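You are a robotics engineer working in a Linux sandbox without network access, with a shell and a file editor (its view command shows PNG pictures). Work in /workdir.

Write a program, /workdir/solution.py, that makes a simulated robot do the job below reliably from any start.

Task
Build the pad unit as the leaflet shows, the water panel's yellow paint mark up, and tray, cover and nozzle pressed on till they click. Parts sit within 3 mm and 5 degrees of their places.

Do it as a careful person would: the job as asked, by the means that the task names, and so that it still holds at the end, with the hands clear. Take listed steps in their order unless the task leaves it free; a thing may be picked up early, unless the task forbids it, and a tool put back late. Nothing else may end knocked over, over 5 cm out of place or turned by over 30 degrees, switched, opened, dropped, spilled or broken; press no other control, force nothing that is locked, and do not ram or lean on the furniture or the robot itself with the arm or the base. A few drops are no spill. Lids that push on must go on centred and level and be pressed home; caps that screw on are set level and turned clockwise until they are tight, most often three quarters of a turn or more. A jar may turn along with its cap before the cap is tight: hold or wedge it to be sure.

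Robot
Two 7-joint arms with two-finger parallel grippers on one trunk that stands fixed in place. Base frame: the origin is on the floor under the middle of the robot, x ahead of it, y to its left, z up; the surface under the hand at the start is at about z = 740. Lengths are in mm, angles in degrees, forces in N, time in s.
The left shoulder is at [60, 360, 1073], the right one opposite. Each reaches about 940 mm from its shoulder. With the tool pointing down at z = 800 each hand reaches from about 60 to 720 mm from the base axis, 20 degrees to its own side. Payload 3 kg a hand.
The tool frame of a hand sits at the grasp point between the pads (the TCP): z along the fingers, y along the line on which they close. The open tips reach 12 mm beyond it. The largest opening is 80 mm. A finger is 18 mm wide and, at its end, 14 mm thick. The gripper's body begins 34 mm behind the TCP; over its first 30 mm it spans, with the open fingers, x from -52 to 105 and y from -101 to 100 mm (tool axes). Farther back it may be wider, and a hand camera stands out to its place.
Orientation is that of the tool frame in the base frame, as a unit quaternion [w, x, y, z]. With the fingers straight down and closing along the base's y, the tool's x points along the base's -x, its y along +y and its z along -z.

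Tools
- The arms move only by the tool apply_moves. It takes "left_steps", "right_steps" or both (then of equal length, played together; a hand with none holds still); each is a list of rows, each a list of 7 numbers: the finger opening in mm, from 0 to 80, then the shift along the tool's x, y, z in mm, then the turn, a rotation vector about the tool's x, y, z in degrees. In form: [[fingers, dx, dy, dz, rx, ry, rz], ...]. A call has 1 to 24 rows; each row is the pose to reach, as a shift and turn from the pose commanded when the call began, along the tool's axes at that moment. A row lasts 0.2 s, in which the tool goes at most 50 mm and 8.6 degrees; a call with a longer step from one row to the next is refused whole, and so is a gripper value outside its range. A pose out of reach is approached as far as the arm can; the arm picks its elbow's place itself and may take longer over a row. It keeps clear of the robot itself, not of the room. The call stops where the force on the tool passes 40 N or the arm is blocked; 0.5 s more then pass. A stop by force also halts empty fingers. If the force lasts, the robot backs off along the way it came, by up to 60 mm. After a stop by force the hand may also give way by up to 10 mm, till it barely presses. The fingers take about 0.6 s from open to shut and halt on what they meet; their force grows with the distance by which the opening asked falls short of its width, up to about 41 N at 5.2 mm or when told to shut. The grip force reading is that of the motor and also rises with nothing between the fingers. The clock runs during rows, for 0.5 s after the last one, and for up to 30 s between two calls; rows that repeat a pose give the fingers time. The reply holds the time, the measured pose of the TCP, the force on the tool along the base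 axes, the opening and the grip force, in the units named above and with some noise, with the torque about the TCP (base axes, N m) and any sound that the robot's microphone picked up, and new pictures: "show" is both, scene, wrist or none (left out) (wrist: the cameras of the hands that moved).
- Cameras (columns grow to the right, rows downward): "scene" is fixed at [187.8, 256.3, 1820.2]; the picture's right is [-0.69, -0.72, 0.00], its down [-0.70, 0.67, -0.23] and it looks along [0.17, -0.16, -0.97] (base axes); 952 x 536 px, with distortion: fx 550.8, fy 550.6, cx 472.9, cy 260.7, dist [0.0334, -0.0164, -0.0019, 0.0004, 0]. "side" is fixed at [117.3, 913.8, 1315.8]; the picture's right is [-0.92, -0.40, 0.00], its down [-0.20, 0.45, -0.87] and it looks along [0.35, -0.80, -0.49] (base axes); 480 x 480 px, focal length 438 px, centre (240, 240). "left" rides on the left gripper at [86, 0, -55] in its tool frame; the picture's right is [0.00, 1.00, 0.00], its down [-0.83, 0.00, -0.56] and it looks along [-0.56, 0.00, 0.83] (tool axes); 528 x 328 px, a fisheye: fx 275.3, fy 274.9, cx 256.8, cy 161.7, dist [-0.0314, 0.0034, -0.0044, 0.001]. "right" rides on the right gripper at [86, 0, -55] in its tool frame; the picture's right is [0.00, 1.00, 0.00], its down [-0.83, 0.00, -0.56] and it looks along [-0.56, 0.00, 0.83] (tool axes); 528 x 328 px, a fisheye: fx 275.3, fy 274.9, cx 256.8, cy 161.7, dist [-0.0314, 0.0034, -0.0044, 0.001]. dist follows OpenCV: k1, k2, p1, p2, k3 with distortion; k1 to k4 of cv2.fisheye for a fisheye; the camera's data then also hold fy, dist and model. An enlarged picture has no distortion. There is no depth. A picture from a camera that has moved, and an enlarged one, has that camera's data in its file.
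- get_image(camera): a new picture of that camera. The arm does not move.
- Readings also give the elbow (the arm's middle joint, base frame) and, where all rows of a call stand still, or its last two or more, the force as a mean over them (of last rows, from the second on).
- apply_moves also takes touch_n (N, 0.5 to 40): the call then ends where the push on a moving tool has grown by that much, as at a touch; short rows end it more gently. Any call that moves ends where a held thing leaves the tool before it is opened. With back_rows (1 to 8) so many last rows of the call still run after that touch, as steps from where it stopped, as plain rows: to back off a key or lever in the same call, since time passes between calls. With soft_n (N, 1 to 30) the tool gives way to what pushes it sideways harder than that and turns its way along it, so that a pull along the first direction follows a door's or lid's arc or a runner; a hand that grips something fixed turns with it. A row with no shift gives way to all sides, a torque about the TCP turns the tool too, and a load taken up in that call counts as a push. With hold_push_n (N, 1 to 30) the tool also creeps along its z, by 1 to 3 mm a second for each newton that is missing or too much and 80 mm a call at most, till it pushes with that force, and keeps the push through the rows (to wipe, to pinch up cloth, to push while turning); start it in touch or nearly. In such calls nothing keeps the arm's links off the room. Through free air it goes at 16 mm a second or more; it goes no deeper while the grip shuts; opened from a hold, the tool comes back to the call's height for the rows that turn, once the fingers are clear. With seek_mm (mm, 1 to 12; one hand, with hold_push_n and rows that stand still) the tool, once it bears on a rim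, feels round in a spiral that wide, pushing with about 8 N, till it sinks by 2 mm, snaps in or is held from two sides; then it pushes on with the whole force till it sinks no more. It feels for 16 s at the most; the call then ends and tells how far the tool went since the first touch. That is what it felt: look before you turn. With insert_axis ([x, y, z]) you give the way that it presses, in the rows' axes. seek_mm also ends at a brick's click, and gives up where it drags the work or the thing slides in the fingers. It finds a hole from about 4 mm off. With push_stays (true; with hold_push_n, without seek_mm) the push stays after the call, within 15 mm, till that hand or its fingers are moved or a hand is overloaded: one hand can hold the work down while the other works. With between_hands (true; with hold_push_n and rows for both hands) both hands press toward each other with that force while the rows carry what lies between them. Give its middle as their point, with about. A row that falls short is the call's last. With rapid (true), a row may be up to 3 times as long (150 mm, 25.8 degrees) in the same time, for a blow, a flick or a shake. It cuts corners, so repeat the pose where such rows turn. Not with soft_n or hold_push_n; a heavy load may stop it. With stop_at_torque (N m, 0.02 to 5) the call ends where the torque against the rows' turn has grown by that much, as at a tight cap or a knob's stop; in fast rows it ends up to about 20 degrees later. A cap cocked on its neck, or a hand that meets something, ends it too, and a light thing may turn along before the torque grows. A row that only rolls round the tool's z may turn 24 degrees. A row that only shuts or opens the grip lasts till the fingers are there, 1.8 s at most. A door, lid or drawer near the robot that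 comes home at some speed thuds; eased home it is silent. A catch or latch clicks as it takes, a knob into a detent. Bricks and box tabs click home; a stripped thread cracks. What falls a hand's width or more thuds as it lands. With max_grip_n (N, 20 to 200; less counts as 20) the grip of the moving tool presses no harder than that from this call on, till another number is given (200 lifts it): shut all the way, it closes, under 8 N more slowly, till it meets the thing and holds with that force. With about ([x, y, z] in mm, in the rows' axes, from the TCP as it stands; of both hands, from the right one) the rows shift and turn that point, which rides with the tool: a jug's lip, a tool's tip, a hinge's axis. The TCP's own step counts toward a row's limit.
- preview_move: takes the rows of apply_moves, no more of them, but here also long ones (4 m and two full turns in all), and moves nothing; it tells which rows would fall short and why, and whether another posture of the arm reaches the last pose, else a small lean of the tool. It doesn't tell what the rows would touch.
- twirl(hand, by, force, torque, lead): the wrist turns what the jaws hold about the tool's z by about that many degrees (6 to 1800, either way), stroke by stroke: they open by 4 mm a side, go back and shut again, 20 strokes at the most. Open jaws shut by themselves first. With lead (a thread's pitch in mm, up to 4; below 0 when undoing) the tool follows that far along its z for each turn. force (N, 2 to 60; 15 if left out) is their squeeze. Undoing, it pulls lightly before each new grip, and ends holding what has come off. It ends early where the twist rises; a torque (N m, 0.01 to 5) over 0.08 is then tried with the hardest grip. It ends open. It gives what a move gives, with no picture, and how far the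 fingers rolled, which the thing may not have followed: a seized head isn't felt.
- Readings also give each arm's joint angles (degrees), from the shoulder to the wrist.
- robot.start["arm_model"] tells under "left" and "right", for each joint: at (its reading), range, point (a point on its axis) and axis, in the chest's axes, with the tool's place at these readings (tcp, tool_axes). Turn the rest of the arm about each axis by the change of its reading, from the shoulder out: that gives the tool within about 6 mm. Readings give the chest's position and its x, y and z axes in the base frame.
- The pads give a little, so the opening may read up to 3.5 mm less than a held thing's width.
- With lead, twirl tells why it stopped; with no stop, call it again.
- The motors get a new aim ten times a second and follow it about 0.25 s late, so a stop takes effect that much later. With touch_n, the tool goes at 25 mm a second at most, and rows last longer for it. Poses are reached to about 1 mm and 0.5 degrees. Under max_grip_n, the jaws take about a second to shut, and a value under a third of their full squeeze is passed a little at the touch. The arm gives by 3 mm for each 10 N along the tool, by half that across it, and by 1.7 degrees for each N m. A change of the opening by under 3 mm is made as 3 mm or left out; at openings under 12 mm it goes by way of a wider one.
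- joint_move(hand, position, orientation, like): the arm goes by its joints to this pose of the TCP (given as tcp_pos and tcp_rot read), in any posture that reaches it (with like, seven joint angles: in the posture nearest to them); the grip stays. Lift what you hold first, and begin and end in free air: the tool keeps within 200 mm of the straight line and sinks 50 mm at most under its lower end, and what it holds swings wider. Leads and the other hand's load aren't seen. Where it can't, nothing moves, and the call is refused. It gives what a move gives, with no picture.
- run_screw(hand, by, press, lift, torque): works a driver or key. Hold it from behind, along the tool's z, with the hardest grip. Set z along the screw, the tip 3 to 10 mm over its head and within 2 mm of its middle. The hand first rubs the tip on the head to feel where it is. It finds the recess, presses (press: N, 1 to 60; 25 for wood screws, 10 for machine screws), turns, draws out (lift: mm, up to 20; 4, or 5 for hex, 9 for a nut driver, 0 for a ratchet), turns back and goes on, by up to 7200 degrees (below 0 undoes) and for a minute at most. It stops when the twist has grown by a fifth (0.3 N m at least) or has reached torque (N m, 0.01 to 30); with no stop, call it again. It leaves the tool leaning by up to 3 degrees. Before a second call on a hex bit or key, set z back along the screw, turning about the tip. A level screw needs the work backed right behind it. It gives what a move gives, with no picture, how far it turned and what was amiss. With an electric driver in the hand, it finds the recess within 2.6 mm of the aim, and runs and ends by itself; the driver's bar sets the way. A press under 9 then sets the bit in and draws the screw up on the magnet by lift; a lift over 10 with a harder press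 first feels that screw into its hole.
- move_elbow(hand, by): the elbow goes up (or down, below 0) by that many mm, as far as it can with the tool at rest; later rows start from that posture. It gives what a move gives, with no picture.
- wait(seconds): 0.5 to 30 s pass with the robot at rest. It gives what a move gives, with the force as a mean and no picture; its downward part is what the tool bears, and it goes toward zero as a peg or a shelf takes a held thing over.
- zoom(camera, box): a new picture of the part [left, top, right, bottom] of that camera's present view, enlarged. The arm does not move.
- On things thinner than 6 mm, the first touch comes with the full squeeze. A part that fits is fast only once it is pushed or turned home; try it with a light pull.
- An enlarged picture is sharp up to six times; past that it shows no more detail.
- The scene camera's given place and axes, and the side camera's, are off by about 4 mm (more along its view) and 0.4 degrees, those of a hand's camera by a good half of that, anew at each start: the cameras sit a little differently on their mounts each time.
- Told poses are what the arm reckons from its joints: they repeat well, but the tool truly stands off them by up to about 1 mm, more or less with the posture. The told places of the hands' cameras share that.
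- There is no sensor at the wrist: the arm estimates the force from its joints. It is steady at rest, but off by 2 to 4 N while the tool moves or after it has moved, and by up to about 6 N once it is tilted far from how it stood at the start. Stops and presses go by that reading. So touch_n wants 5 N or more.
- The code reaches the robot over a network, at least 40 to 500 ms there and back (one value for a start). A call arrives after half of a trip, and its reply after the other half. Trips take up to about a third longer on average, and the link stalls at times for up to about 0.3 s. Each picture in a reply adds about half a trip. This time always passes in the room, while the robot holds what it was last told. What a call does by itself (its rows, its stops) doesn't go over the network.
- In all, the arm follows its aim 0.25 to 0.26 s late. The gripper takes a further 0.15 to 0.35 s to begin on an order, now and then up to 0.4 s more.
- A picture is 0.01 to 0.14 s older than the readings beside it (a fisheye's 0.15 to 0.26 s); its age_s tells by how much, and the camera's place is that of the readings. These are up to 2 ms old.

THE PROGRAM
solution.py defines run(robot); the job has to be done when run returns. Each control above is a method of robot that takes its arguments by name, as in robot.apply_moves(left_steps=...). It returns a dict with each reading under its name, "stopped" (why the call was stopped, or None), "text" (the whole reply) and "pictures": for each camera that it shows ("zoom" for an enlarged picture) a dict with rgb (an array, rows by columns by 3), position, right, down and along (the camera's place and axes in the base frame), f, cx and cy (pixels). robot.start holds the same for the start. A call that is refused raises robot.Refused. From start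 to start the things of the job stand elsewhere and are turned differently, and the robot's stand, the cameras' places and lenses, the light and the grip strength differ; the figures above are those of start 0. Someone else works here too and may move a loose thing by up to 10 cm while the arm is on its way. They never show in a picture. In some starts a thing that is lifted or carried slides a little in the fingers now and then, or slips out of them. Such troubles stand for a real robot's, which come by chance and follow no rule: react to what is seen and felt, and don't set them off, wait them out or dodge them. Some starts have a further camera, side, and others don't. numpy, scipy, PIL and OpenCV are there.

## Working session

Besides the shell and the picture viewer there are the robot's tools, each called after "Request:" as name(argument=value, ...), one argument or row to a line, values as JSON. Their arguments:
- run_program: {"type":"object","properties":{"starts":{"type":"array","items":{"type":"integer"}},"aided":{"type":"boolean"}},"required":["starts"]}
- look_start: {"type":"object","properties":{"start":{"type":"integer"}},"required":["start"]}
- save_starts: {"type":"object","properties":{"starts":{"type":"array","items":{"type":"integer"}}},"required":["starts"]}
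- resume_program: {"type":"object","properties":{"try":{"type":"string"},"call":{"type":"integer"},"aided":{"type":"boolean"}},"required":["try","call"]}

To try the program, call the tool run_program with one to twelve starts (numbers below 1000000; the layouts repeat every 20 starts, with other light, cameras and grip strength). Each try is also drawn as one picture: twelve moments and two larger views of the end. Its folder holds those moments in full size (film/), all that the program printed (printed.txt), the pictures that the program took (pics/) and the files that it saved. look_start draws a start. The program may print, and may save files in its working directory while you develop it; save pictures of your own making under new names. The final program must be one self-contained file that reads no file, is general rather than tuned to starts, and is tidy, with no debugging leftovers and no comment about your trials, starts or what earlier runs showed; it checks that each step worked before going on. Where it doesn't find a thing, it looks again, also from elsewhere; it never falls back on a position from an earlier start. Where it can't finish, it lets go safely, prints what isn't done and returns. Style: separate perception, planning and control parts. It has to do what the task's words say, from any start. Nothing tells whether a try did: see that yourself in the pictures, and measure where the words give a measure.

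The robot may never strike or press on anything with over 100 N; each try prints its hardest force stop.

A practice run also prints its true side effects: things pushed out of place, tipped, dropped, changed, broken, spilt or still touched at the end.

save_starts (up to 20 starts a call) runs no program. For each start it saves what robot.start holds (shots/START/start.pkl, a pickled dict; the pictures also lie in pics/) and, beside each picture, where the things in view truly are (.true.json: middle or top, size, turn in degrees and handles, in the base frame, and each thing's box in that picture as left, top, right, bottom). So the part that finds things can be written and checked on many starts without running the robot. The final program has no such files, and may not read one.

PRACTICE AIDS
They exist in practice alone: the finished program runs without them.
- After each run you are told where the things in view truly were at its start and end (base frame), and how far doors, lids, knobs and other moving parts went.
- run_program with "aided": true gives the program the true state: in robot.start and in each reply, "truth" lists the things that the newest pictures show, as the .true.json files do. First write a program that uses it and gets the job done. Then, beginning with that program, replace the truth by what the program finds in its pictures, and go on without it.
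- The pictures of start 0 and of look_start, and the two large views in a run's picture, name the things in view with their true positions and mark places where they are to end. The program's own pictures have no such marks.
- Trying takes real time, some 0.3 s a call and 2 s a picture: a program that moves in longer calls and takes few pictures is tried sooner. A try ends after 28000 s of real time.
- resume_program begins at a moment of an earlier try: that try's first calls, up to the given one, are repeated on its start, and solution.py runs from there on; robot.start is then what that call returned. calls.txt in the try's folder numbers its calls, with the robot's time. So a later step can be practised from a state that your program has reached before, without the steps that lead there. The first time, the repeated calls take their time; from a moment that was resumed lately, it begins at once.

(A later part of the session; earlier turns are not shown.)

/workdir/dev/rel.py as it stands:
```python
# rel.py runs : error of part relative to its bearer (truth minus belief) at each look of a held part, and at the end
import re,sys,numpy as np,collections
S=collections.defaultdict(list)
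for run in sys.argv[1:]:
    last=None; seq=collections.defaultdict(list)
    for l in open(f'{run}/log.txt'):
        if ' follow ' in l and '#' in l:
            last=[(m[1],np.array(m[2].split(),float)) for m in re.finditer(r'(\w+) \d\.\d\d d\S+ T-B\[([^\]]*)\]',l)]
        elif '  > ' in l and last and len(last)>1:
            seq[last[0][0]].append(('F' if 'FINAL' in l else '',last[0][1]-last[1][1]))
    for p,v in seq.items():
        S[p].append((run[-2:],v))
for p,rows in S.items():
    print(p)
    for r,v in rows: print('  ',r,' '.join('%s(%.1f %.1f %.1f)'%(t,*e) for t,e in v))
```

```bash
cd /workdir && cat src/70_job.py
```

```text
# ==================================================================================================
# The job
# ==================================================================================================

ATTEMPTS = 8          # at each part
HAND_OVER = 112.0     # how far above its seat the panel changes hands
AWKWARD = 11.0        # the cost of a plan from which on the part is first moved to a better place
TOUCH, PRESS = 8.0, 30.0
TOLERANCE = 2.2       # how far from its place a part may seem to be, as first put in
CAMERAS = (*SIDES, "scene")


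class Job:
    def __init__(self, robot):
        self.world = World()
        self.link = Link(robot, self.world)
        self.hands = [Hand(self.link, self.world, name) for name in SIDES]
        self.planner = Planner(self.world, self.hands)
        self.eyes = Eyes(self.link, self.world, self.hands)
        self.plan = None         # by which the part in hand was picked up
        self.source = None       # where it lay
        self.failures = 0        # at putting it in with this grip
        self.corrections = 0     # how often it has been taken up again to set it better
        self.dropped = False

    @property
    def holder(self):
        return next((hand for hand in self.hands if hand.load), None)

    # ---- Moving about ----

    def go(self, hand, posture):
        if not any(hand.follow(self.planner.route(hand, posture)) for _ in range(3)):
            raise Refusal(f"the {hand.name} arm did not get where it was sent")

    def travel(self, hand, tool, near=None):
        """Takes the hand through free air to a tool pose, in a posture near the given one."""
        q, margin = self.planner.postures(hand.arm, tool[None]) if near is None else hand.arm.solve(tool[None], near)
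        if margin[0] < 0:
            raise Trouble(f"the {hand.name} hand cannot reach there")
        if apart(hand.pose, tool)[0] > 4 or np.abs(hand.joints - q[0]).max() > 30:
            self.go(hand, q[0])

    def travel_to_any(self, hand, postures):
        """Takes the hand to the first of these postures that it can get to. Tells whether it did."""
        for q in postures[:4]:
            try:
                self.go(hand, q)
                return True
            except Refusal as refusal:
                log('refusal', refusal)  #D
                continue
        return False

    def withdraw(self, hand):
        target = self.planner.way_out(hand)
        if target is not None:
            hand.line(target)

    def park(self, hand):
        self.travel(hand, shift(400, 540 * hand.side, 1200) @ DOWN)
        hand.set_fingers(80)

    def park_both(self):
        """Parks the hands, the one that is farther over on its own side first."""
        for hand in sorted(self.hands, key=lambda hand: -hand.side * hand.pose[1, 3]):
            self.park(hand)

    # ---- Finding the parts ----

    def lookouts(self):
        """Yields cameras that look at the board: the scene camera, then a hand's from place after place."""
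        self.park_both()
        yield "scene"
        for x, y in ((-60, -200), (-60, 200), (60, -300), (60, 300), (-100, 0), (120, 0)):
            spot = apply(self.world.board if BASE in self.world else shift(500, 0, BOARD_TOP), (x, y, 0))
            hand = self.hands[int(spot[1] < 0)]
            self.park(self.planner.other(hand))
            views = self.planner.viewpoints(hand, spot, (330, 400, 480), (65, 85), lambda view: view[2, 2] * 20)
            if self.travel_to_any(hand, views):
                yield hand.name

    def get_ready(self):
        for hand in self.hands:
            hand.line(shift(z=max(0, 1150 - hand.aim[2, 3])) @ hand.aim, 0.5)
        self.park_both()
        for hand in self.hands:
            self.eyes.calibrate(hand)
        if not any(map(self.eyes.find_base, self.lookouts())):
            raise Trouble("the base was not found")
        self.eyes.survey("scene", ORDER)
        self.eyes.register()

    def search(self, wanted):
        """Looks for all loose parts, and goes on looking for those whose place is not known."""
        missing = [part for part in ORDER if part not in self.world.mounted]
        for camera in self.lookouts():
            self.eyes.survey(camera, missing)
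            missing = [part for part in missing if part not in self.world]
            if not missing:
                break
        if wanted in missing:
            raise Trouble(f"the {wanted.name} was not found")

    # ---- Picking up and putting down ----

    def stays_put(self, hand, part, tolerance):
        """Looks at a part that the hand is about to grasp. Tells whether it is where it was, as far as can be seen."""
        before = self.world[part]
        if len(self.eyes.in_sight(hand.name, part)) < 8:
            log('out of sight')  #D
            return True
        if self.eyes.survey(hand.name, [part]):
            self.world.forget(part)
            raise Trouble(f"the {part.name} is no longer where it was")
        if len(self.planner.equal_turns(part)) > 8:
            self.world.local[part] = inv(self.world[BASE]) @ pose(self.world[part][:3, 3], before[:3, :3])
        corners = part.solids.corners
        moved = np.linalg.norm(apply(self.world[part], corners) - apply(before, corners), axis=1).max()
        log('moved by %.1f' % moved)  #D
        return moved < tolerance

    def approach(self, hand, tool, opening):
        hand.set_fingers(opening)
        hand.line(tool @ shift(z=-45))
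        if hand.feel([tool], TOUCH) and hand.feel([tool], 1.5 * TOUCH):
            raise Trouble("the fingers met something on the way to a part")

    def lay_hold(self, part, plan):
        """Grips a part. Leaves it, and tells so, if it has been moved meanwhile."""
        hand, grasp = plan.hand, plan.grasp
        stance, opening = grasp.stance(True)
        self.planner.tried.append(self.world[part] @ stance)
        self.park(self.planner.other(hand))
        hand.set_fingers(80)
        self.travel(hand, self.world[part] @ stance @ shift(z=-BACK_OFF), plan.pick)
        if not self.stays_put(hand, part, 8):
            return False
        self.approach(hand, self.world[part] @ stance, opening)
        if not self.stays_put(hand, part, 4):
            self.withdraw(hand)
            return False
        hand.line(self.world[part] @ stance)
        self.plan, self.failures, self.dropped = plan, 0, False
        hand.grip(part, grasp)
        self.world.place(part, inv(grasp.tool), spread(0, 0), hand.tool)
        self.world.loosen([part], spread((1, 0.5, 1), (0.7, 1, 0.7)), hand.pose)
        return True

    def pick(self, part, plan):
        """Picks a part up from the board. Tells whether it was still there to be picked."""
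        hand = plan.hand
        if not self.lay_hold(part, plan):
            return False
        self.source = self.world[part]
        hand.line(shift(z=10) @ hand.aim)
        hand.line(hand.aim @ shift(z=10 - BACK_OFF))
        self.eyes.inspect([hand.name], part, SLIP, hand.pose, in_unit=False)
        return True

    def let_go(self, hand):
        hand.release()
        hand.line(hand.aim @ shift(z=-BACK_OFF))

    def put_down(self, hand, place, near=None):
        part = hand.load
        self.travel(hand, shift(z=60) @ place @ inv(hand.held), near)
        self.eyes.inspect([hand.name], part, SLIP, hand.pose, in_unit=False)
        hand.line(shift(z=12) @ place @ inv(hand.held))
        hand.feel([shift(z=-20) @ hand.aim], 6, 2)
        self.let_go(hand)
        self.world.suppose(part, place, flat(2, 2) + REST_ERROR)

    def take(self, part):
        """Picks a part up in a grasp that serves to mount it, after moving it to a better place if need be."""
        moves = 0
        for _ in range(6):
            stop = HAND_OVER if part.second_grasps else 0
            seats = [shift(z=stop) @ self.world.seat(part) @ turn(Z, angle) for angle in part.turns]
            lift = part.depth - stop + HOVER
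            plan, aside = self.planner.transfer(part, part.grasps, seats, lift), None
            dev_plan('plan', part, plan)  #D
            if part.spare_grasps and (not plan or (plan.cost > AWKWARD and not moves)):
                places = self.planner.free_places(part, seats, lift)
                aside = places and self.planner.transfer(part, part.spare_grasps, places, 60)
                dev_plan('aside', part, aside)  #D
            if aside and (not plan or aside.cost < plan.cost - 1):
                if self.pick(part, aside):
                    self.put_down(aside.hand, aside.target, aside.place)
                    self.stays_put(aside.hand, part, 0)
                    moves += 1
            elif not plan:
                raise Trouble(f"there is no room to grasp the {part.name}")
            elif self.pick(part, plan):
                return
        raise Trouble(f"the {part.name} could not be picked up")

    # ---- Mounting ----

    def holding(self, hand, height, deviation=pose()):
        """The tool's pose that holds the load at this height over its seat."""
        seat = nearest_turn(hand.load, self.world.seat(hand.load), self.plan.target)
        return shift(z=height) @ seat @ deviation @ inv(hand.held)

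    def post_watch(self, hand, height):
        """Takes the other hand to where its camera best shows how the load, at this height, stands to the unit."""
        part, helper = hand.load, self.planner.other(hand)
        now = self.world.feet_offsets(part)[:, 2].mean()
        down = shift(z=-min(now, 200))
        swept = hand.solids().at(down) + hand.solids().at(shift(*-BACK_OFF * hand.pose[:3, 2]) @ down)
        mouth = apply(self.world.seat(part), (0, 0, part.depth + part.foot[2]))
        doubt = self.eyes.judge_of_views(hand, helper, now - height)
        helper.set_fingers(80)
        views = self.planner.viewpoints(helper, mouth, np.array([150, 210, 290]) + 0.7 * part.foot[1], (8, 28, 48, 65),
                                        lambda view: 12 * doubt(view), swept)
        self.travel_to_any(helper, views)

    def watch(self, hand):
        """Looks at how the load stands to the unit."""
        if not self.eyes.inspect(CAMERAS, hand.load, SLIP / 6 if hand.grasp.second else SLIP, hand.pose):
            raise Trouble(f"the {hand.load.name} cannot be seen in the {hand.name} hand")
        dev_state(self, hand.load)  #D

    def line_up(self, hand, height):
        """Lowers the load to this height over its seat, and sees to it that it is in line there."""
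        for _ in range(3):
            now = max(self.world.feet_offsets(hand.load)[:, 2].mean(), height)
            if hand.feel([self.holding(hand, now), self.holding(hand, height)], TOUCH):
                raise Trouble(f"the {hand.load.name} met something on its way down")
            self.watch(hand)
            if np.less(apart(hand.aim, self.holding(hand, height)), (2, 1)).all():
                return
        raise Trouble(f"the {hand.load.name} could not be lined up")

    def thread(self, hand):
        """Enters a load that is held by one end, and sees to it that both ends have gone in."""
        part = hand.load
        path = [self.holding(hand, part.depth, step) for step in threading(part, hand.grasp)]
        if hand.feel(path, TOUCH):
            raise Trouble(f"the {part.name} met something as it went in")
        self.watch(hand)
        if self.world.feet_offsets(part)[:, 2].max() > part.depth - 7:
            raise Trouble(f"an end of the {part.name} has not gone in")

    def hand_over(self, hand):
        """Lets the other hand take the load, which stands in the unit, by its upper edge."""
        part, helper = hand.load, self.planner.other(hand)
        self.line_up(hand, HAND_OVER)
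        plan = self.planner.reach(part, part.second_grasps, [helper], True, HAND_OVER)
        dev_plan('second', part, plan)  #D
        if not plan:
            raise Trouble(f"the {part.name} cannot be handed over")
        self.travel(helper, self.world[part] @ plan.grasp.tool @ shift(z=-BACK_OFF), plan.pick)
        self.watch(hand)
        self.approach(helper, self.world[part] @ plan.grasp.tool, plan.grasp.opening)
        helper.grip(part, plan.grasp)
        self.let_go(hand)
        self.world.loosen([part], spread(1, 0.5), helper.pose)

    def is_down(self, part):
        return self.link.clicked or self.world.feet_offsets(part)[:, 2].max() < min(7, part.depth - 3)

    def lower(self, hand):
        """Lowers the load onto its seat, and presses it home if it is to click."""
        part = hand.load
        now = self.world.feet_offsets(part)[:, 2].mean()
        self.link.clicked = False
        hand.feel([self.holding(hand, now)] * 2 + [self.holding(hand, -9)], TOUCH, 2)
        log('down', np.round(self.world.feet_offsets(part).mean(0), 1), self.link.clicked, hand._reading('wrist_force'))  #D
        if part.clicks and not self.link.clicked and self.is_down(part):
            hand.feel([shift(z=-25) @ hand.aim], PRESS, 1.1)
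            log('press', np.round(self.world.feet_offsets(part).mean(0), 1), self.link.clicked, hand._reading('wrist_force'))  #D
        if not self.link.clicked:
            self.watch(hand)
        if not self.is_down(part):
            raise Trouble(f"the {part.name} has not gone down to its seat")

    def insert(self):
        """Takes the part in hand into the unit and lets go of it there."""
        hand = self.holder
        part = hand.load
        if not hand.grasp.second:
            self.travel(hand, self.holding(hand, part.depth + HOVER), self.plan.place)
            self.eyes.inspect([hand.name], part, SLIP, hand.pose)
            self.post_watch(hand, part.depth + 5)
            self.watch(hand)
            self.line_up(hand, part.depth + 5)
            if abs(hand.grasp.tool[1, 3]) > 100:
                self.thread(hand)
            elif part.depth > 30:
                self.line_up(hand, part.depth - 15)
            if part.second_grasps:
                self.hand_over(hand)
                hand = self.holder
        if hand.grasp.second:
            self.post_watch(hand, 15)
            self.watch(hand)
            self.line_up(hand, 15)
        self.lower(hand)
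        self.let_go(hand)

    def look_over(self, part):
        """Looks at a part that has been left in the unit, if need be from elsewhere. Tells whether it is there."""
        needed, motion = (GOOD_SUPPORT, spread((4, 4, 10), 3)) if self.dropped else (LEAST_SUPPORT, spread(1.2, 0.5))
        for hand in (None, *self.hands):
            if hand:
                self.park(self.planner.other(hand))
                middle = part.solids.at(self.world[part]).middle[:3, 3]
                views = self.planner.viewpoints(hand, middle, (250, 350), (28, 48, 65), lambda view: 5 * view[2, 2])
                self.travel_to_any(hand, views)
            if self.eyes.inspect(CAMERAS, part, motion, self.world[part]) >= needed or self.link.clicked:
                return True
        return False

    def sits_well(self, part):
        middle = part.solids.middle[None, :3, 3]
        doubt = self.world.doubt(part, SUPPORT[part], apply(self.world[part], middle))
        distance = np.linalg.norm((np.abs(self.world.offsets(part, middle)[0]) - doubt / 2).clip(0)[:2])
        return self.is_down(part) and distance < TOLERANCE + 0.6 * self.corrections

    def press_home(self, part):
        """Presses on a part with the fingertips."""
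        plan = self.planner.reach(part, part.pushes, self.hands, False)
        dev_plan('push', part, plan)  #D
        if plan:
            hand, tool = plan.hand, self.world[part] @ plan.grasp.tool
            self.park(self.planner.other(hand))
            self.travel(hand, tool @ shift(z=-BACK_OFF), plan.pick)
            hand.set_fingers(plan.grasp.opening)
            hand.line(shift(z=15) @ tool)
            hand.feel([shift(z=-25) @ tool], PRESS + 5, 1.1)
            log('pushed', np.round(twist(inv(tool) @ hand.pose), 1), self.link.clicked, hand._reading('wrist_force'))  #D
            hand.line(shift(z=BACK_OFF / 2) @ tool)

    def take_again(self, part):
        """Lays hold of a part that stands in the unit."""
        self.corrections += 1
        plan = self.planner.reach(part, part.second_grasps or part.grasps, self.hands, False)
        dev_plan('again', part, plan)  #D
        if plan:
            self.lay_hold(part, replace(plan, target=self.world[part], place=plan.pick))

    def mount(self, part):
        """Does what is still to be done for a part to sit in its place."""
        if not self.holder and not self.world.over_seat(part):
            self.search(part)
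            self.take(part)
        if self.holder:
            self.insert()
        if not self.look_over(part):
            self.world.forget(part)
            raise Trouble(f"the {part.name} is not in the unit")
        dev_state(self, part, 'FINAL', self.link.clicked)  #D
        if part.clicks and not self.link.clicked and self.is_down(part):
            self.press_home(part)
        if not (self.link.clicked if part.clicks else self.sits_well(part)):
            self.take_again(part)
            raise Trouble(f"the {part.name} did not {'click' if part.clicks else 'sit well'}")
        self.world.note_mounted(part)

    # ---- Getting over trouble ----

    def get_clear(self):
        """Takes the hands away from what they are near, and a load out of the unit."""
        if self.holder and self.link.clicked and self.world.over_seat(self.holder.load):
            self.let_go(self.holder)
        holder = self.holder
        for hand in self.hands:
            if hand is not holder:
                self.withdraw(hand)
        if holder and self.world.over_seat(holder.load):
            with suppress(Refusal):
                self.park(self.planner.other(holder))
            height = 25 if holder.grasp.second else holder.load.depth + HOVER
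            rise = height - self.world.feet_offsets(holder.load)[:, 2].min()
            holder.line(shift(z=max(0, rise)) @ holder.aim, 0.15)
        elif holder:
            self.withdraw(holder)

    def put_back(self):
        """Sets down what a hand holds: where it came from, or in the unit if it already stands there."""
        hand = self.holder
        if hand and hand.grasp.second:
            hand.feel([shift(z=-2 * HAND_OVER) @ hand.aim], TOUCH, 2)
            self.let_go(hand)
        elif hand:
            self.park(self.planner.other(hand))
            self.put_down(hand, self.source)

    def recover(self, trouble):
        self.get_clear()
        if isinstance(trouble, Slip) and not self.holder:
            self.dropped = True
            self.park_both()
            if self.world.over_seat(trouble.part):
                self.world.suppose(trouble.part, self.world.nearest_seat(trouble.part), looseness(trouble.part))
            else:
                self.world.forget(trouble.part)
        self.failures += 1
        if self.failures >= 3:
            self.put_back()

    def persist(self, step, *arguments):
        """Does a step, and after any trouble gets the hands clear and does it again."""
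        trouble = None
        for _ in range(ATTEMPTS):
            try:
                if trouble:
                    self.recover(trouble)
                return step(*arguments)
            except Trouble as new_trouble:
                trouble = new_trouble
                print(f"Trouble: {trouble}.")
                log('TROUBLE', trouble)  #D
        raise trouble

    def run(self):
        try:
            self.persist(self.get_ready)
            for part in ORDER:
                self.corrections, self.link.clicked = 0, False
                self.persist(self.mount, part)
        except Trouble:
            print("Not mounted:", ", ".join(part.name for part in ORDER if part not in self.world.mounted))
            for step in (self.get_clear, self.put_back):
                with suppress(Trouble):
                    step()
        else:
            print("The pad unit is built.")
        with suppress(Trouble):
            self.persist(self.park_both)


def run(robot):
    Job(robot).run()
```

```bash
cd /workdir && cat src/60_control.py src/28_outline.py dev/devtail.py
```

```text
# ==================================================================================================
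# Control
# ==================================================================================================

MAX_ROWS = 24
JOINT_LEG = 50.0
SIDES = {"left": 1, "right": -1}
ARM_ERROR = spread(0.7, 0.06)


class Link:
    """Makes the calls to the robot, keeps its latest readings and tells the world of them."""

    def __init__(self, robot, world):
        self.robot, self.world = robot, world
        self.readings, self.postures = {}, {}
        self.at_rest = True
        self.clicked = False
        self._take_in(robot.start)

    def call(self, name, **arguments):
        try:
            reply = getattr(self.robot, name)(**arguments)
        except self.robot.Refused as refusal:
            raise Refusal(f"{name} was refused: {refusal}") from refusal
        self.at_rest = name in ("wait", "zoom")
        self.clicked |= any(line.startswith("heard") and ("snap" in line or "click" in line)
                            for line in reply["text"].splitlines())
        self._take_in(reply)
        dev_call(self, name, arguments, reply)  #D
        return reply

    def _take_in(self, reply):
        self.readings.update(reply)
        for side in SIDES:
            w, x, y, z = self.readings[f"{side}_tcp_rot"]
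            told = pose(self.readings[f"{side}_tcp_pos"], Rotation.from_quat([x, y, z, w]).as_matrix())
            self.world.local[f"{side} as told"] = told
            posture = np.array(self.readings[f"{side}_joint angles"])
            if side in self.postures:
                self.world.fade(f"{side} tool", np.exp(-np.abs(posture - self.postures[side]).max() / 70), pose(), ARM_ERROR)
            else:
                self.world.place(f"{side} tool", pose(), ARM_ERROR, f"{side} as told")
            self.postures[side] = posture


class Hand:
    """Moves one arm and its gripper, and keeps track of what it holds."""

    def __init__(self, link, world, name):
        self.link, self.world, self.name = link, world, name
        self.side, self.tool = SIDES[name], f"{name} tool"
        self.arm = Arm(link.readings, name)
        self.command, self.opening = self.told, min(self.width, 80.0)
        self.load = self.grasp = self.grip_width = None

    def _reading(self, name):
        return np.array(self.link.readings[f"{self.name}_{name}"], float)

    @property
    def told(self):
        return self.world[f"{self.name} as told"]

    @property
    def pose(self):
        return self.world[self.tool]

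    @property
    def aim(self):
        """Where the tool has been sent; friction in the joints keeps it a little off that."""
        return self.command @ self.world.local[self.tool]

    @property
    def held(self):
        """The load's pose in the tool's axes."""
        return self.world.local[self.load]

    @property
    def joints(self):
        return self._reading("joint angles")

    @property
    def width(self):
        return float(self._reading("width"))

    def tool_solids(self):
        """The gripper and its load, in the tool's axes."""
        solids = gripper_solids(self.width)
        return solids + self.load.solids.at(self.held) if self.load else solids

    def solids(self, bulk=0.0):
        """The gripper and the arm, the latter thicker by `bulk`, where they are now."""
        balls = [pose(middle) for middle in self.arm.balls(self.joints[None])[0]]
        return gripper_solids(self.width).at(self.pose) + Solids(balls, np.outer(self.arm.RADII, [0.9] * 3) + bulk)

    def _move(self, name, commands, **arguments):
        """Makes a call that goes through these commanded poses. Tells whether a touch ended it."""
        stopped = self.link.call(name, **arguments)["stopped"] or ""
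        if stopped:
            passed = [between(a, b, share) for a, b in zip([self.command, *commands], commands)
                      for share in np.linspace(0, 1, 9)]
            commands = [min(passed, key=lambda T: apart(T, self.told)[0])]
        self.command = commands[-1] if np.less(apart(commands[-1], self.told), (3, 1.5)).all() else self.told
        if self.command is not commands[-1]: log('aim reset', self.name, name, np.round(twist(inv(commands[-1]) @ self.told), 1))  #D
        if self.load and ("left the tool" in stopped or self.width < self.grip_width - 5):
            lost = self.load
            self.release()
            raise Slip(lost)
        if stopped and "as much as was asked" not in stopped:
            raise Trouble(f"the {self.name} hand was stopped: {stopped}")
        return bool(stopped)

    def _rows(self, openings, commands, **options):
        rows = [[float(opening), *map(float, twist(inv(self.command) @ T))] for opening, T in zip(openings, commands)]
        return self._move("apply_moves", commands, **{f"{self.name}_steps": rows}, **options)

    def play(self, poses, **options):
        """Goes through these poses, one to a row. Tells whether a touch ended the move."""
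        commands = np.array(poses) @ inv(self.world.local[self.tool])
        for first in range(0, len(commands), MAX_ROWS):
            chunk = list(commands[first:first + MAX_ROWS])
            if self._rows([self.opening] * len(chunk), chunk, **options):
                return True
            distance, angle = apart(self.told, chunk[-1])
            if distance > 15 or angle > 6:
                raise Trouble(f"the {self.name} hand fell {distance:.0f} mm and {angle:.0f} degrees short")
        return False

    def follow(self, route):
        """Goes by the joints from posture to posture, in legs short enough to stay on the way.

        Stops, and tells so, if the arm takes another posture than the one asked."""
        t0 = DEV['t']  #D
        for a, b in zip(route, route[1:]):
            for q in np.linspace(a, b, int(np.abs(a - b).max() / JOINT_LEG) + 2)[1:]:
                tool = self.arm.forward(q[None])[0][0]
                x, y, z, w = Rotation.from_matrix(tool[:3, :3]).as_quat().tolist()
                self._move("joint_move", [tool], hand=self.name, position=tool[:3, 3].tolist(),
                           orientation=[w, x, y, z], like=q.tolist())
                if np.abs(np.diff(self.arm.balls(np.array([q, self.joints])), axis=0)).max() > 30:
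                    log('diverted', np.round(q), np.round(self.joints))  #D
                    return False
        log('follow', self.name, len(route), '%.1fs' % (DEV['t'] - t0), np.abs(route[0] - route[-1]).max().round(), 'want', np.round(route[-1]).astype(int), 'off', np.abs(self.joints - route[-1]).max().round(1))  #D
        return True

    def line(self, target, pace=0.3):
        """Goes straight to a pose, gathering and losing speed gently; pace 1 is the fastest."""
        distance, angle = apart(self.aim, target)
        count = int(np.ceil(max(distance / 45, angle / 7.5) / pace)) + 3
        speed = np.minimum(np.minimum(np.arange(1, count + 1), np.arange(count, 0, -1)), 4)
        self.play([between(self.aim, target, share) for share in np.cumsum(speed) / speed.sum()])

    def feel(self, targets, force, step=4.0):
        """Goes straight from target to target until it is pushed back. Tells whether it was."""
        poses = []
        for a, b in zip([self.aim, *targets], targets):
            distance, angle = apart(a, b)
            count = max(int(np.ceil(max(distance, 4 * angle) / step)), 1)
            poses += [between(a, b, n / count) for n in range(1, count + 1)]
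        return self.play(poses, touch_n=force)

    def set_fingers(self, opening):
        if opening == 0 or abs(opening - self.width) > 1.5:
            self.opening = opening
            self._rows([opening] * 3, [self.command] * 3)

    def grip(self, part, grasp):
        """Closes on a part, gently at first, and checks by the width that it is between the pads."""
        openings = [*np.arange(self.width - 4, max(grasp.width + 2, 12), -4.0), 0, 0, 0]
        self.opening = 0
        self._rows(openings, [self.command] * len(openings))
        log('grip', self.name, part.name, self.width, self._reading('grasp_force'), self._reading('wrist_force'))  #D
        if not (grasp.width - 4 if grasp.exact else 1) < self.width < grasp.width + 3:
            width = self.width
            self.set_fingers(grasp.opening)
            raise Trouble(f"the fingers closed to {width:.0f} mm on the {part.name}")
        self.load, self.grasp, self.grip_width = part, grasp, self.width
        self.world.carry(part, self.tool)

    def release(self):
        if self.world.carrier[self.load] == self.tool:
            self.world.carry(self.load, BASE)
        self.load = None
        self.set_fingers(self.grasp.opening)


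# ==================================================================================================
# Outlines: the edges by which a thing is known in a picture, cut into short pieces
# ==================================================================================================

PIECE_POINTS = 12
ALONG_PIECE = np.linspace(0.05, 0.95, PIECE_POINTS)


def straight(a, b, longest=18.0):
    """A straight edge, as an array by piece, point and coordinate."""
    a, b = np.array(a, float), np.array(b, float)
    count = int(np.ceil(np.linalg.norm(b - a) / longest))
    return a + (b - a) * ((np.arange(count)[:, None] + ALONG_PIECE) / count)[..., None]


def chain(*corners):
    return [straight(a, b) for a, b in zip(corners, corners[1:])]


def circle(radius, z, y=0.0, count=10):
    angle = 2 * np.pi * (np.arange(count)[:, None] + ALONG_PIECE) / count
    return np.stack([radius * np.cos(angle), y + radius * np.sin(angle), z + 0 * angle], 2)


def mirrored(edges, *normals):
    for normal in normals:
        edges = edges + [edge * (1 - 2 * normal) for edge in edges]
    return edges


def bar(section, along):
    """A rounded, convex bar, given by points round one end and the way to the other end."""
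    return np.array([section, np.add(section, along)], float)


def barrel(radius, low, high, top_radius=None):
    return np.array([circle(r, z, count=4).reshape(-1, 3) for r, z in ((radius, low), (top_radius or radius, high))])


def colour(light=9, warm=9, green=9, rough=9):
    """Limits of how much lighter, warmer and greener than the board's wood a thing is, and how patterned."""
    return np.array([span(limits) for limits in (light, warm, green, rough)])


@dataclass
class Outline:
    body: Solids          # what blocks the view
    edges: list
    bars: list = ()       # rounded stretches, whose edges depend on the view
    colour: np.ndarray = None
    tone: int = 0         # whether it is darker (-1) or lighter (1) than what is usually behind it
    ragged: bool = False  # known by its pattern, not by sharp edges
    token: tuple = ()     # lines across what tells its ends apart, and the tint that changes along them
    reversible: bool = False      # the same end for end, but for that token

    def pieces(self, eye):
        """All pieces as seen from a point in the thing's own axes, and the edge that each is on."""
        edges = list(self.edges)
        for first, last in self.bars:
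            along = unit((last - first).mean(0))
            across = unit(np.cross(along, first.mean(0) - eye))
            depth = (first - eye) @ np.cross(across, along)
            bearing = (first - eye) @ across / depth.clip(1e-3)
            for n in (bearing.argmin(), bearing.argmax()) if depth.min() > 0 else ():
                edges.append(straight(first[n], last[n], np.clip(np.linalg.norm(last[n] - first[n]) / 3, 6, 18)))
        return np.concatenate(edges), np.repeat(np.arange(len(edges)), [len(edge) for edge in edges])



import pickle, time, traceback
np.set_printoptions(suppress=True, linewidth=200, precision=2)
DEV={'calls':[],'fits':[],'n':0,'t':0,'truth':{}}
LOG=open('log.txt','w')
def log(*a): print('%3d %5.0f'%(DEV['n'],DEV['t']),*a,flush=True,file=LOG)
NAMES={'drain strainer':STRAINER,'short pad frame':FRAME,'small water panel':PANEL,'black water tray':TRAY,'splash cover':COVER,'feed nozzle':NOZZLE,'drain base':BASE}
def dev_call(link,name,args,reply):
    DEV['n']+=1; DEV['t']=link.readings.get('time',0)
    if name=='zoom':
        reply['pictures']['zoom']['n']=DEV['n']
        for t in reply.get('truth',[]):
            if t['name'] in NAMES: DEV['truth'][NAMES[t['name']]]=(DEV['n'],t)
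    if name not in('zoom','wait'):
        DEV['calls'].append((DEV['n'],name,args,{k:v for k,v in reply.items() if k not in('pictures','text','truth')}))
        extra=[l for l in reply['text'].split('\n') if not l.startswith(('time','left_','right_','chest','left joints','right joints')) and 'as much as was asked' not in l]
        if extra: log('TEXT',[l[:300] for l in extra])
_pi=Picture.__init__
def _init(self,data,*a): _pi(self,data,*a); self.n=data.get('n')
Picture.__init__=_init
def dev_name(k): return getattr(k,'name',k)
def dev_world(W): return dict(local={dev_name(k):v for k,v in W.local.items()},carrier={dev_name(k):dev_name(v) for k,v in W.carrier.items()},slot={dev_name(k):v for k,v in W.slot.items() if k in W or dev_name(k)!='pads'},covariance=W.covariance.astype(np.float32),mounted=[p.name for p in W.mounted])
CENTRE={BASE:52,STRAINER:12,FRAME:134.8,PANEL:0,TRAY:-25.5,COVER:-14.5,NOZZLE:7}
def dev_truth(W,part):
    if part not in DEV['truth'] or DEV['n']-DEV['truth'][part][0]>8: return ''
    t=DEV['truth'][part][1]; return ' T-B%s y%s t%s'%(np.round(np.array(t['centre'])-apply(W[part],[0,0,CENTRE[part]]),1),t['yaw'],t['tilt'])
def dev_fit(eyes,tag,W,pictures,parts,result,motion=None,frame=None):
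    if tag=='follow':
        tag+=' '+','.join('%.2f:%.0f'%(r.support[parts[0]],r.evidence)+'*'*(r is result) for r in DEV['follow'])
        if not result: result=DEV.get('rejected') or DEV['follow'][-1]; tag+=' NONE'
    DEV['rejected']=None
    trial=result.world; support={p:result.support.get(p,0) for p in parts}
    DEV['fits'].append(dict(tag=tag,motion=motion,frame=frame,pics=[(p.n,p.camera,p.screens.poses.astype(np.float32),p.screens.half) for p in pictures],parts=[p.name for p in parts],prior=dev_world(W),post=dev_world(trial),support={p.name:v for p,v in support.items()},widths={h.name:h.width for h in eyes.hands}))
    log('#%d'%(len(DEV['fits'])-1),tag,''.join(p.camera[0] for p in pictures),'; '.join('%s %.2f d%.1f/%.1f%s'%(p.name,support[p],*apart(W[p],trial[p]),dev_truth(trial,p)) for p in parts))
def dev_plan(tag,part,plan): log(tag,part.name,plan and (plan.hand.name,'%.1f'%plan.cost,np.round(twist(plan.grasp.tool)),plan.grasp.opening,np.round(plan.pick),None if plan.target is None else np.round(plan.target[:3,3])))
def dev_state(job,part,*more):
    W=job.world; log('  >',*more,part.name,'off',np.round(twist(inv(W.nearest_seat(part))@W[part]),1),'doubt',W.doubt(part,SUPPORT[part],apply(W[part],part.feet)),
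        *[('slid',np.round(twist(h.held@h.grasp.tool),1)) for h in job.hands if h.load is part])
_run=run
def run(robot):
    t=time.process_time()
    try: _run(robot)
    except Exception as e: traceback.print_exc(file=LOG); print('EXC',repr(e))
    log('cpu',time.process_time()-t)
    if 'truth' in robot.start:
        T={t['name']:t for t in robot.get_image(camera='scene').get('truth',[])}
        b=np.array((T.get('drain base') or DEV['truth'][BASE][1])['centre'])
        log('END base',b,*['%s %s'%(NAMES[k].name,np.array(t['centre'])-b) for k,t in T.items() if k in NAMES and NAMES[k] is not BASE])
    pickle.dump(dict(calls=DEV['calls'],fits=DEV['fits'],start={k:v for k,v in robot.start.items() if k!='pictures'}),open('dev.pkl','wb'))
```

View /workdir/runs/025_start34/film.png

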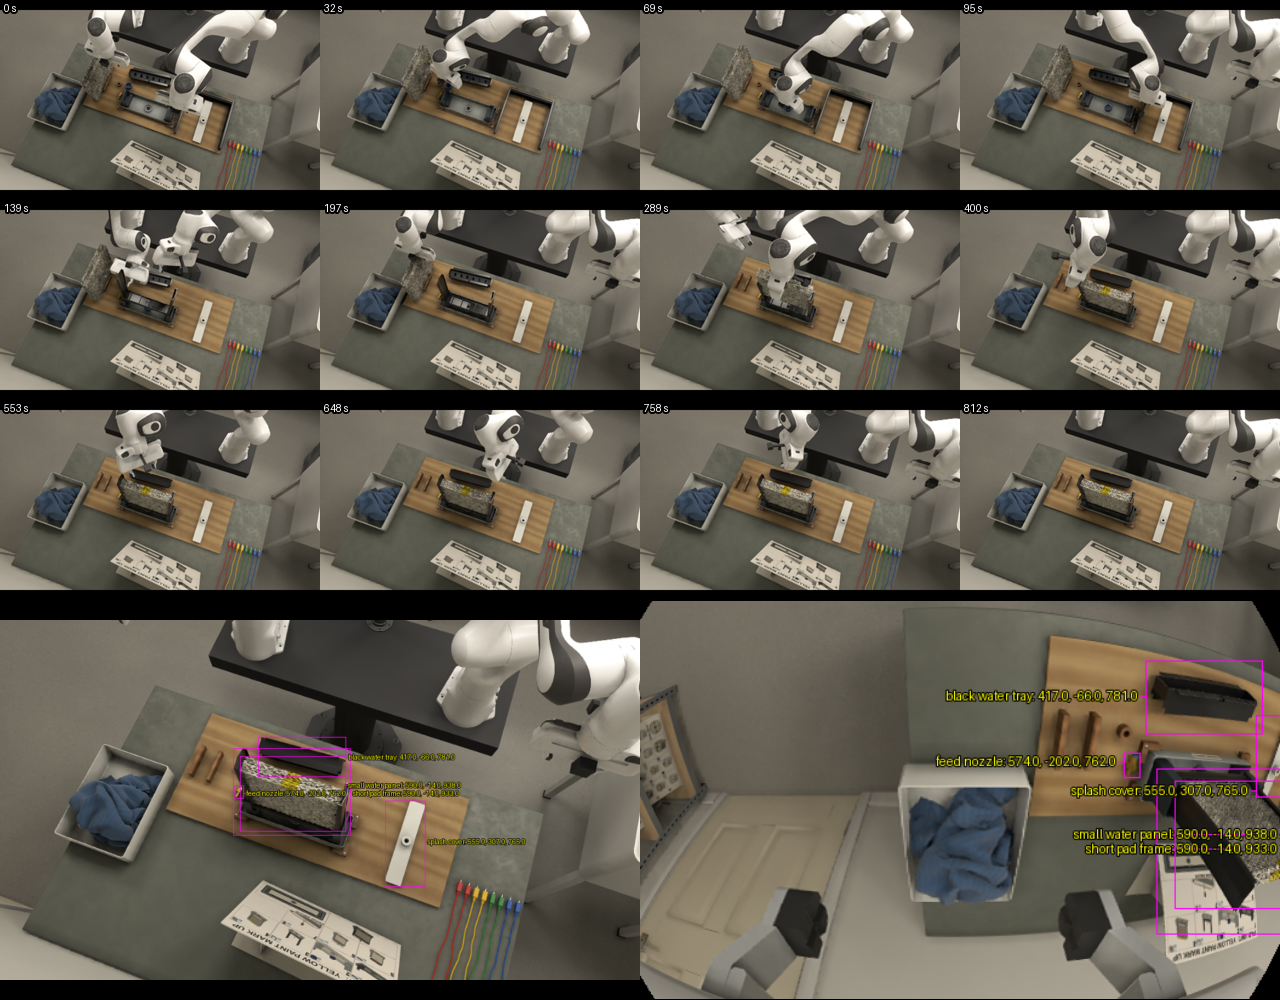

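```bash
cd /workdir && grep -n -E "TROUBLE|FINAL|END base|plan tray|aside tray|grip" runs/025_start34/log.txt | cut -c1-250; for s in 45 46 36 43; do echo == $s; grep -E "TROUBLE|FINAL|END base" runs/025_start$s/log.txt | cut -c1-220; done
```

```text
38: 35    42 grip left strainer 35.6 38.8 [0.3 1.2 1.2]
51: 63    70   > FINAL False strainer off [ 0.3  0.1 -0.5  0.1 -0.5  0.2] doubt [0.21 0.24 0.23]
66: 85   103 grip right frame 12.2 38.7 [-1.  -0.8  1.2]
82:149   168   > FINAL False frame off [ 0.3  0.2 -0.3  0.  -0.3  0.1] doubt [0.09 0.08 0.18]
99:171   203 grip right panel 40.8 39.4 [ 0.9 -0.4  1.4]
117:231   280 grip left panel 40.8 39.0 [ 0.5 -0.7  3. ]
128:274   318   > FINAL False panel off [-0.1  0.1 -2.1  0.   0.3  0.1] doubt [0.56 0.7  0.56]
135:283   333 plan tray ('left', '3.9', array([  0.,  20.,   1., 127., 127.,   0.]), 80, array([ 49.,  15.,   0., 130.,  -0.,  35., -35.]), array([ 590.,  -14., 1090.]))
143:294   350 grip left tray 70.0 38.8 [ 0.1 -1.4  1.4]
145:297   356 TROUBLE the tray slipped out of the fingers
232:350   422 TROUBLE the tray was not found
323:403   489 TROUBLE the tray was not found
410:454   555 TROUBLE the tray was not found
501:506   618 TROUBLE the tray was not found
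588:557   680 TROUBLE the tray was not found
679:610   741 TROUBLE the tray was not found
766:662   806 TROUBLE the tray was not found
769:664   812 END base [590. -14. 804.] strainer [ -1.   0. -34.] frame [  0.   0. 129.] panel [  0.   0. 134.] tray [-173.  -52.  -23.] cover [-35. 321. -39.] nozzle [ -16. -188.  -42.]
== 45
 59    84   > FINAL False strainer off [ 0.1  0.   0.1 -0.1 -0.   0.2] doubt [0.23 0.23 0.23]
139   199   > FINAL False frame off [-0.6  0.8 -0.4  0.1  0.1  0.2] doubt [0.13 0.1  0.23]
249   376   > FINAL False panel off [ 0.5  0.3 -1.5 -0.2 -1.2  0.1] doubt [2.   0.98 1.38]
310   474   > FINAL True tray off [-1.  -1.2  1.9 -0.1  0.3 -0.1] doubt [0.23 0.18 0.4 ]
357   549   > FINAL True cover off [-0.2  0.4  0.1 -0.1 -0.3  0.2] doubt [0.14 0.13 0.21]
404   635   > FINAL True nozzle off [ 0.1 -0.6 -1.   0.5  0.8 -0.4] doubt [0.4  0.31 0.22]
410   650 END base [539. -15. 804.] strainer [  1.   1. -34.] frame [  0.   2. 129.] panel [ -2.   3. 134.] tray [  0.   2. 261.] cover [  0.   2. 292.] nozzle [  0.   2. 313.]
== 46
 60    71   > FINAL False strainer off [-0.3 -0.  -0.1  0.2  0.3 -0. ] doubt [0.2  0.25 0.2 ]
143   169   > FINAL False frame off [-0.3  0.7  0.2  0.   0.1  0.2] doubt [0.11 0.08 0.2 ]
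256   327 TROUBLE the panel cannot be seen in the right hand
289   358   > FINAL False panel off [ 1.9  0.5 -1.4  0.1 -1.1  0. ] doubt [0.94 0.92 0.86]
290   364 TROUBLE joint_move was refused: it found no way there; nothing moved
348   438   > FINAL True tray off [-0.2  0.8  0.6 -0.2  0.6 -0.1] doubt [0.19 0.09 0.22]
396   505   > FINAL True cover off [-0.2  0.5 -0.1 -0.1 -0.2  0. ] doubt [0.15 0.13 0.22]
467   626   > FINAL True nozzle off [-0.6 -0.  -1.5  0.4  1.1  0.2] doubt [0.3  0.22 0.21]
473   640 END base [490.  35. 804.] strainer [ -1.   1. -34.] frame [  1.   1. 129.] panel [  2.   0. 134.] tray [  1.   1. 261.] cover [  1.   1. 292.] nozzle [  1.   1. 313.]
== 36
 59    90   > FINAL False strainer off [-0.3 -0.3 -0.3 -0.   0.2 -0.2] doubt [0.23 0.29 0.25]
140   209   > FINAL False frame off [-0.   0.4 -0.   0.1  0.   0. ] doubt [0.1  0.07 0.19]
259   408   > FINAL False panel off [-0.5  0.2 -0.9  0.   0.1 -0.2] doubt [1.13 0.93 0.74]
277   446 TROUBLE the fingers met something on the way to a part
337   538   > FINAL True tray off [-1.  -1.   1.9 -0.1  0.2  0.1] doubt [0.19 0.13 0.33]
387   622   > FINAL True cover off [-0.2  0.5  0.  -0.1 -0.3  0.2] doubt [0.14 0.13 0.21]
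455   754   > FINAL True nozzle off [-0.4  0.2 -1.2 -0.5  0.9 -0.1] doubt [0.41 0.26 0.21]
461   769 END base [490.  85. 804.] strainer [  0.   0. -34.] frame [  1.   1. 129.] panel [  1.   2. 134.] tray [  1.   1. 261.] cover [  1.   1. 292.] nozzle [  1.   1. 313.]
== 43
 64    80   > FINAL False strainer off [-0.5  0.4  0.2 -0.2  0.2 -0.1] doubt [0.23 0.25 0.23]
140   178   > FINAL False frame off [ 0.3  1.3 -0.4  0.1 -0.1  0.2] doubt [0.13 0.09 0.24]
255   337   > FINAL False panel off [-0.4  0.5 -1.8 -0.2  0.2  0.2] doubt [0.85 0.89 0.72]
314   416   > FINAL True tray off [-0.6  1.1  1.4  0.2  0.3  0. ] doubt [0.19 0.13 0.33]
362   484   > FINAL True cover off [-0.2  0.4  0.  -0.1 -0.3  0.3] doubt [0.15 0.13 0.22]
407   556   > FINAL True nozzle off [-0.5 -0.2 -1.5 -0.9  0.7 -0.2] doubt [0.32 0.35 0.28]
412   569 END base [590.  36. 804.] strainer [ -1.   0. -34.] frame [  1.   0. 129.] panel [  1.   0. 134.] tray [  1.   0. 261.] cover [  1.   0. 292.] nozzle [  1.   0. 313.]
```

```bash
cd /workdir && export OMP_NUM_THREADS=1; python dev/rel.py runs/025_start* 2>&1 | tail -40; ls dev
```

```text
   46 (0.6 1.4 -0.1) (0.8 0.9 -0.2) (0.5 0.6 -0.2) (0.8 1.9 0.1) (0.1 2.2 0.3) (-1.0 2.1 1.6) (0.4 0.0 -0.1) (-0.4 0.3 2.0) (-0.1 0.5 2.4) (-0.4 -0.3 1.7) F(2.0 0.6 1.2)
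   47 (0.1 -1.1 1.0) (0.3 -0.6 0.8) (0.6 -0.2 0.5) (1.5 -1.1 1.8) (1.4 -1.2 1.9) (2.3 -1.0 1.1) (0.9 -1.4 1.3) (0.6 -1.4 1.4) F(0.5 -1.6 1.8)
   48 (0.7 -1.6 0.5) (1.0 -2.0 0.8) (1.6 -2.6 1.6) (1.3 -2.8 2.0) (1.2 -2.6 2.1) (-1.0 -0.7 1.2) (-0.6 0.2 1.4) (-0.2 -0.7 1.8) F(-1.0 -0.6 1.7)
   49 (0.2 -0.4 1.7) (0.5 -0.6 2.1) (0.8 -0.7 2.6) (1.0 -0.1 2.4) (0.5 0.6 2.4) (0.1 0.7 1.8) (0.3 -0.1 1.7) (0.1 0.0 1.5) F(0.5 0.0 1.8)
tray
   36 (1.0 1.3 -0.4) (1.0 1.5 -1.6) (0.8 1.3 -0.7) F(1.1 1.1 -1.6)
   40 (0.7 -0.7 0.3) (-0.2 -0.7 0.7) (-0.3 -0.6 1.0) F(0.2 -0.6 0.5)
   41 (2.0 -1.5 -0.4) (1.5 -1.4 -1.2) (1.6 -1.0 -1.0) F(1.1 -1.4 -1.3)
   42 (0.4 -0.9 -0.2) (1.1 -1.2 -0.7) (1.0 -1.1 -1.0) F(1.1 -1.5 -1.3)
   43 (0.7 -0.7 -0.2) (0.9 -1.9 -1.1) (0.8 -1.7 -0.9) F(0.6 -1.3 -1.1)
   44 (1.8 1.0 -1.0) (1.5 1.0 -1.2) (0.9 2.0 -0.9) F(1.2 1.4 -1.8)
   45 (1.0 1.2 -0.4) (1.3 2.1 -1.0) (1.2 2.0 -1.8) F(1.2 1.1 -1.6)
   46 (0.8 -1.2 -0.6) (0.9 -1.2 -0.8) (0.7 -1.1 -0.7) F(0.6 -0.7 -0.3)
   47 (1.3 1.2 0.2) (1.0 0.5 0.1) (1.1 0.6 0.1) F(0.8 0.7 0.2)
   48 (1.4 1.7 -0.2) (1.9 1.6 -1.2) (2.1 1.6 -1.3) F(1.3 1.3 -1.4)
   49 (0.1 0.5 1.5) (-0.5 1.3 1.5) (-0.8 1.3 0.4) F(0.3 0.4 0.3)
cover
   36 (-0.6 0.1 0.3) (-0.1 -0.2 -0.2) F(0.2 -0.4 0.0)
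   40 (0.9 0.4 -0.7) (0.6 0.3 -0.5) F(0.3 -0.2 -0.1)
   41 (0.6 -0.3 -0.9) (0.0 0.3 -0.3) F(0.0 -0.3 0.0)
   42 (-0.2 -0.1 -0.6) (0.0 0.9 -0.8) F(0.0 0.3 -0.1)
   43 (-0.5 -0.2 -0.4) (-1.0 -0.5 -0.3) F(0.1 -0.4 0.0)
   44 (0.2 -0.3 -0.2) (-0.3 -0.7 -0.8) F(0.1 -0.6 -0.3)
   45 (-0.5 0.6 -0.9) (-0.1 0.7 -0.5) F(0.1 -0.3 -0.2)
   46 (0.5 -0.2 -0.4) (0.4 -1.0 0.1) F(0.2 -0.5 0.1)
   47 (-0.8 -0.4 0.4) (-0.3 -0.4 0.5) F(0.1 -0.4 -0.1)
   48 (-0.2 -0.1 -0.3) (-0.1 0.2 -0.1) F(-0.1 -0.8 -0.1)
   49 (-0.4 0.6 0.7) (-0.5 -0.1 0.7) F(0.2 -0.1 0.2)
nozzle
   36 (1.1 -0.3 0.2) (1.1 -0.2 0.7) F(-0.3 0.2 0.7)
   40 (-0.5 0.6 0.6) (-0.2 0.4 0.5) F(-0.3 0.3 0.9)
   41 (0.5 -0.9 0.6) (0.3 -0.3 0.1) F(0.1 -1.8 0.7)
   42 (0.0 -0.3 0.8) (0.0 -0.1 0.3) F(-0.4 -0.4 1.0)
   43 (-0.5 0.4 0.4) (0.2 -0.1 0.1) F(-0.4 0.0 0.9)
   44 (0.6 0.1 0.5) (1.0 0.0 0.3) F(0.0 0.5 0.5)
   45 (0.5 0.7 0.0) (0.3 -0.4 0.4) F(0.2 -0.7 0.5)
   46 (0.1 -0.9 0.3) (0.0 -0.7 0.2) F(-0.5 -0.1 1.0)
   47 (0.0 0.0 -0.4) (0.0 0.2 0.3) F(-0.3 0.0 0.9)
   48 (0.0 0.6 0.1) (0.3 0.2 0.9) F(-0.2 -0.4 1.0)
   49 (1.1 -0.7 0.2) (0.4 -0.3 0.3) F(0.2 0.6 0.8)
calls.py
chain.py
devtail.py
e1.py
e2.py
e3.py
e4.py
e5.py
e6.py
ed.py
f1.py
fake.py
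k1.py
kin.py
lab.py
m1.py
m2.py
mont.py
p1.py
p2.py
p3.py
p4.py
pl.py
rect.py
rel.py
rf.py
rp.py
sf.py
sheet.py
stub_eyes.py
t_dbg.py
t_links.py
t_null.py
t_plan.py
t_tight.py
tomo.py
tomo2.py
tour.py
xlib.py
```

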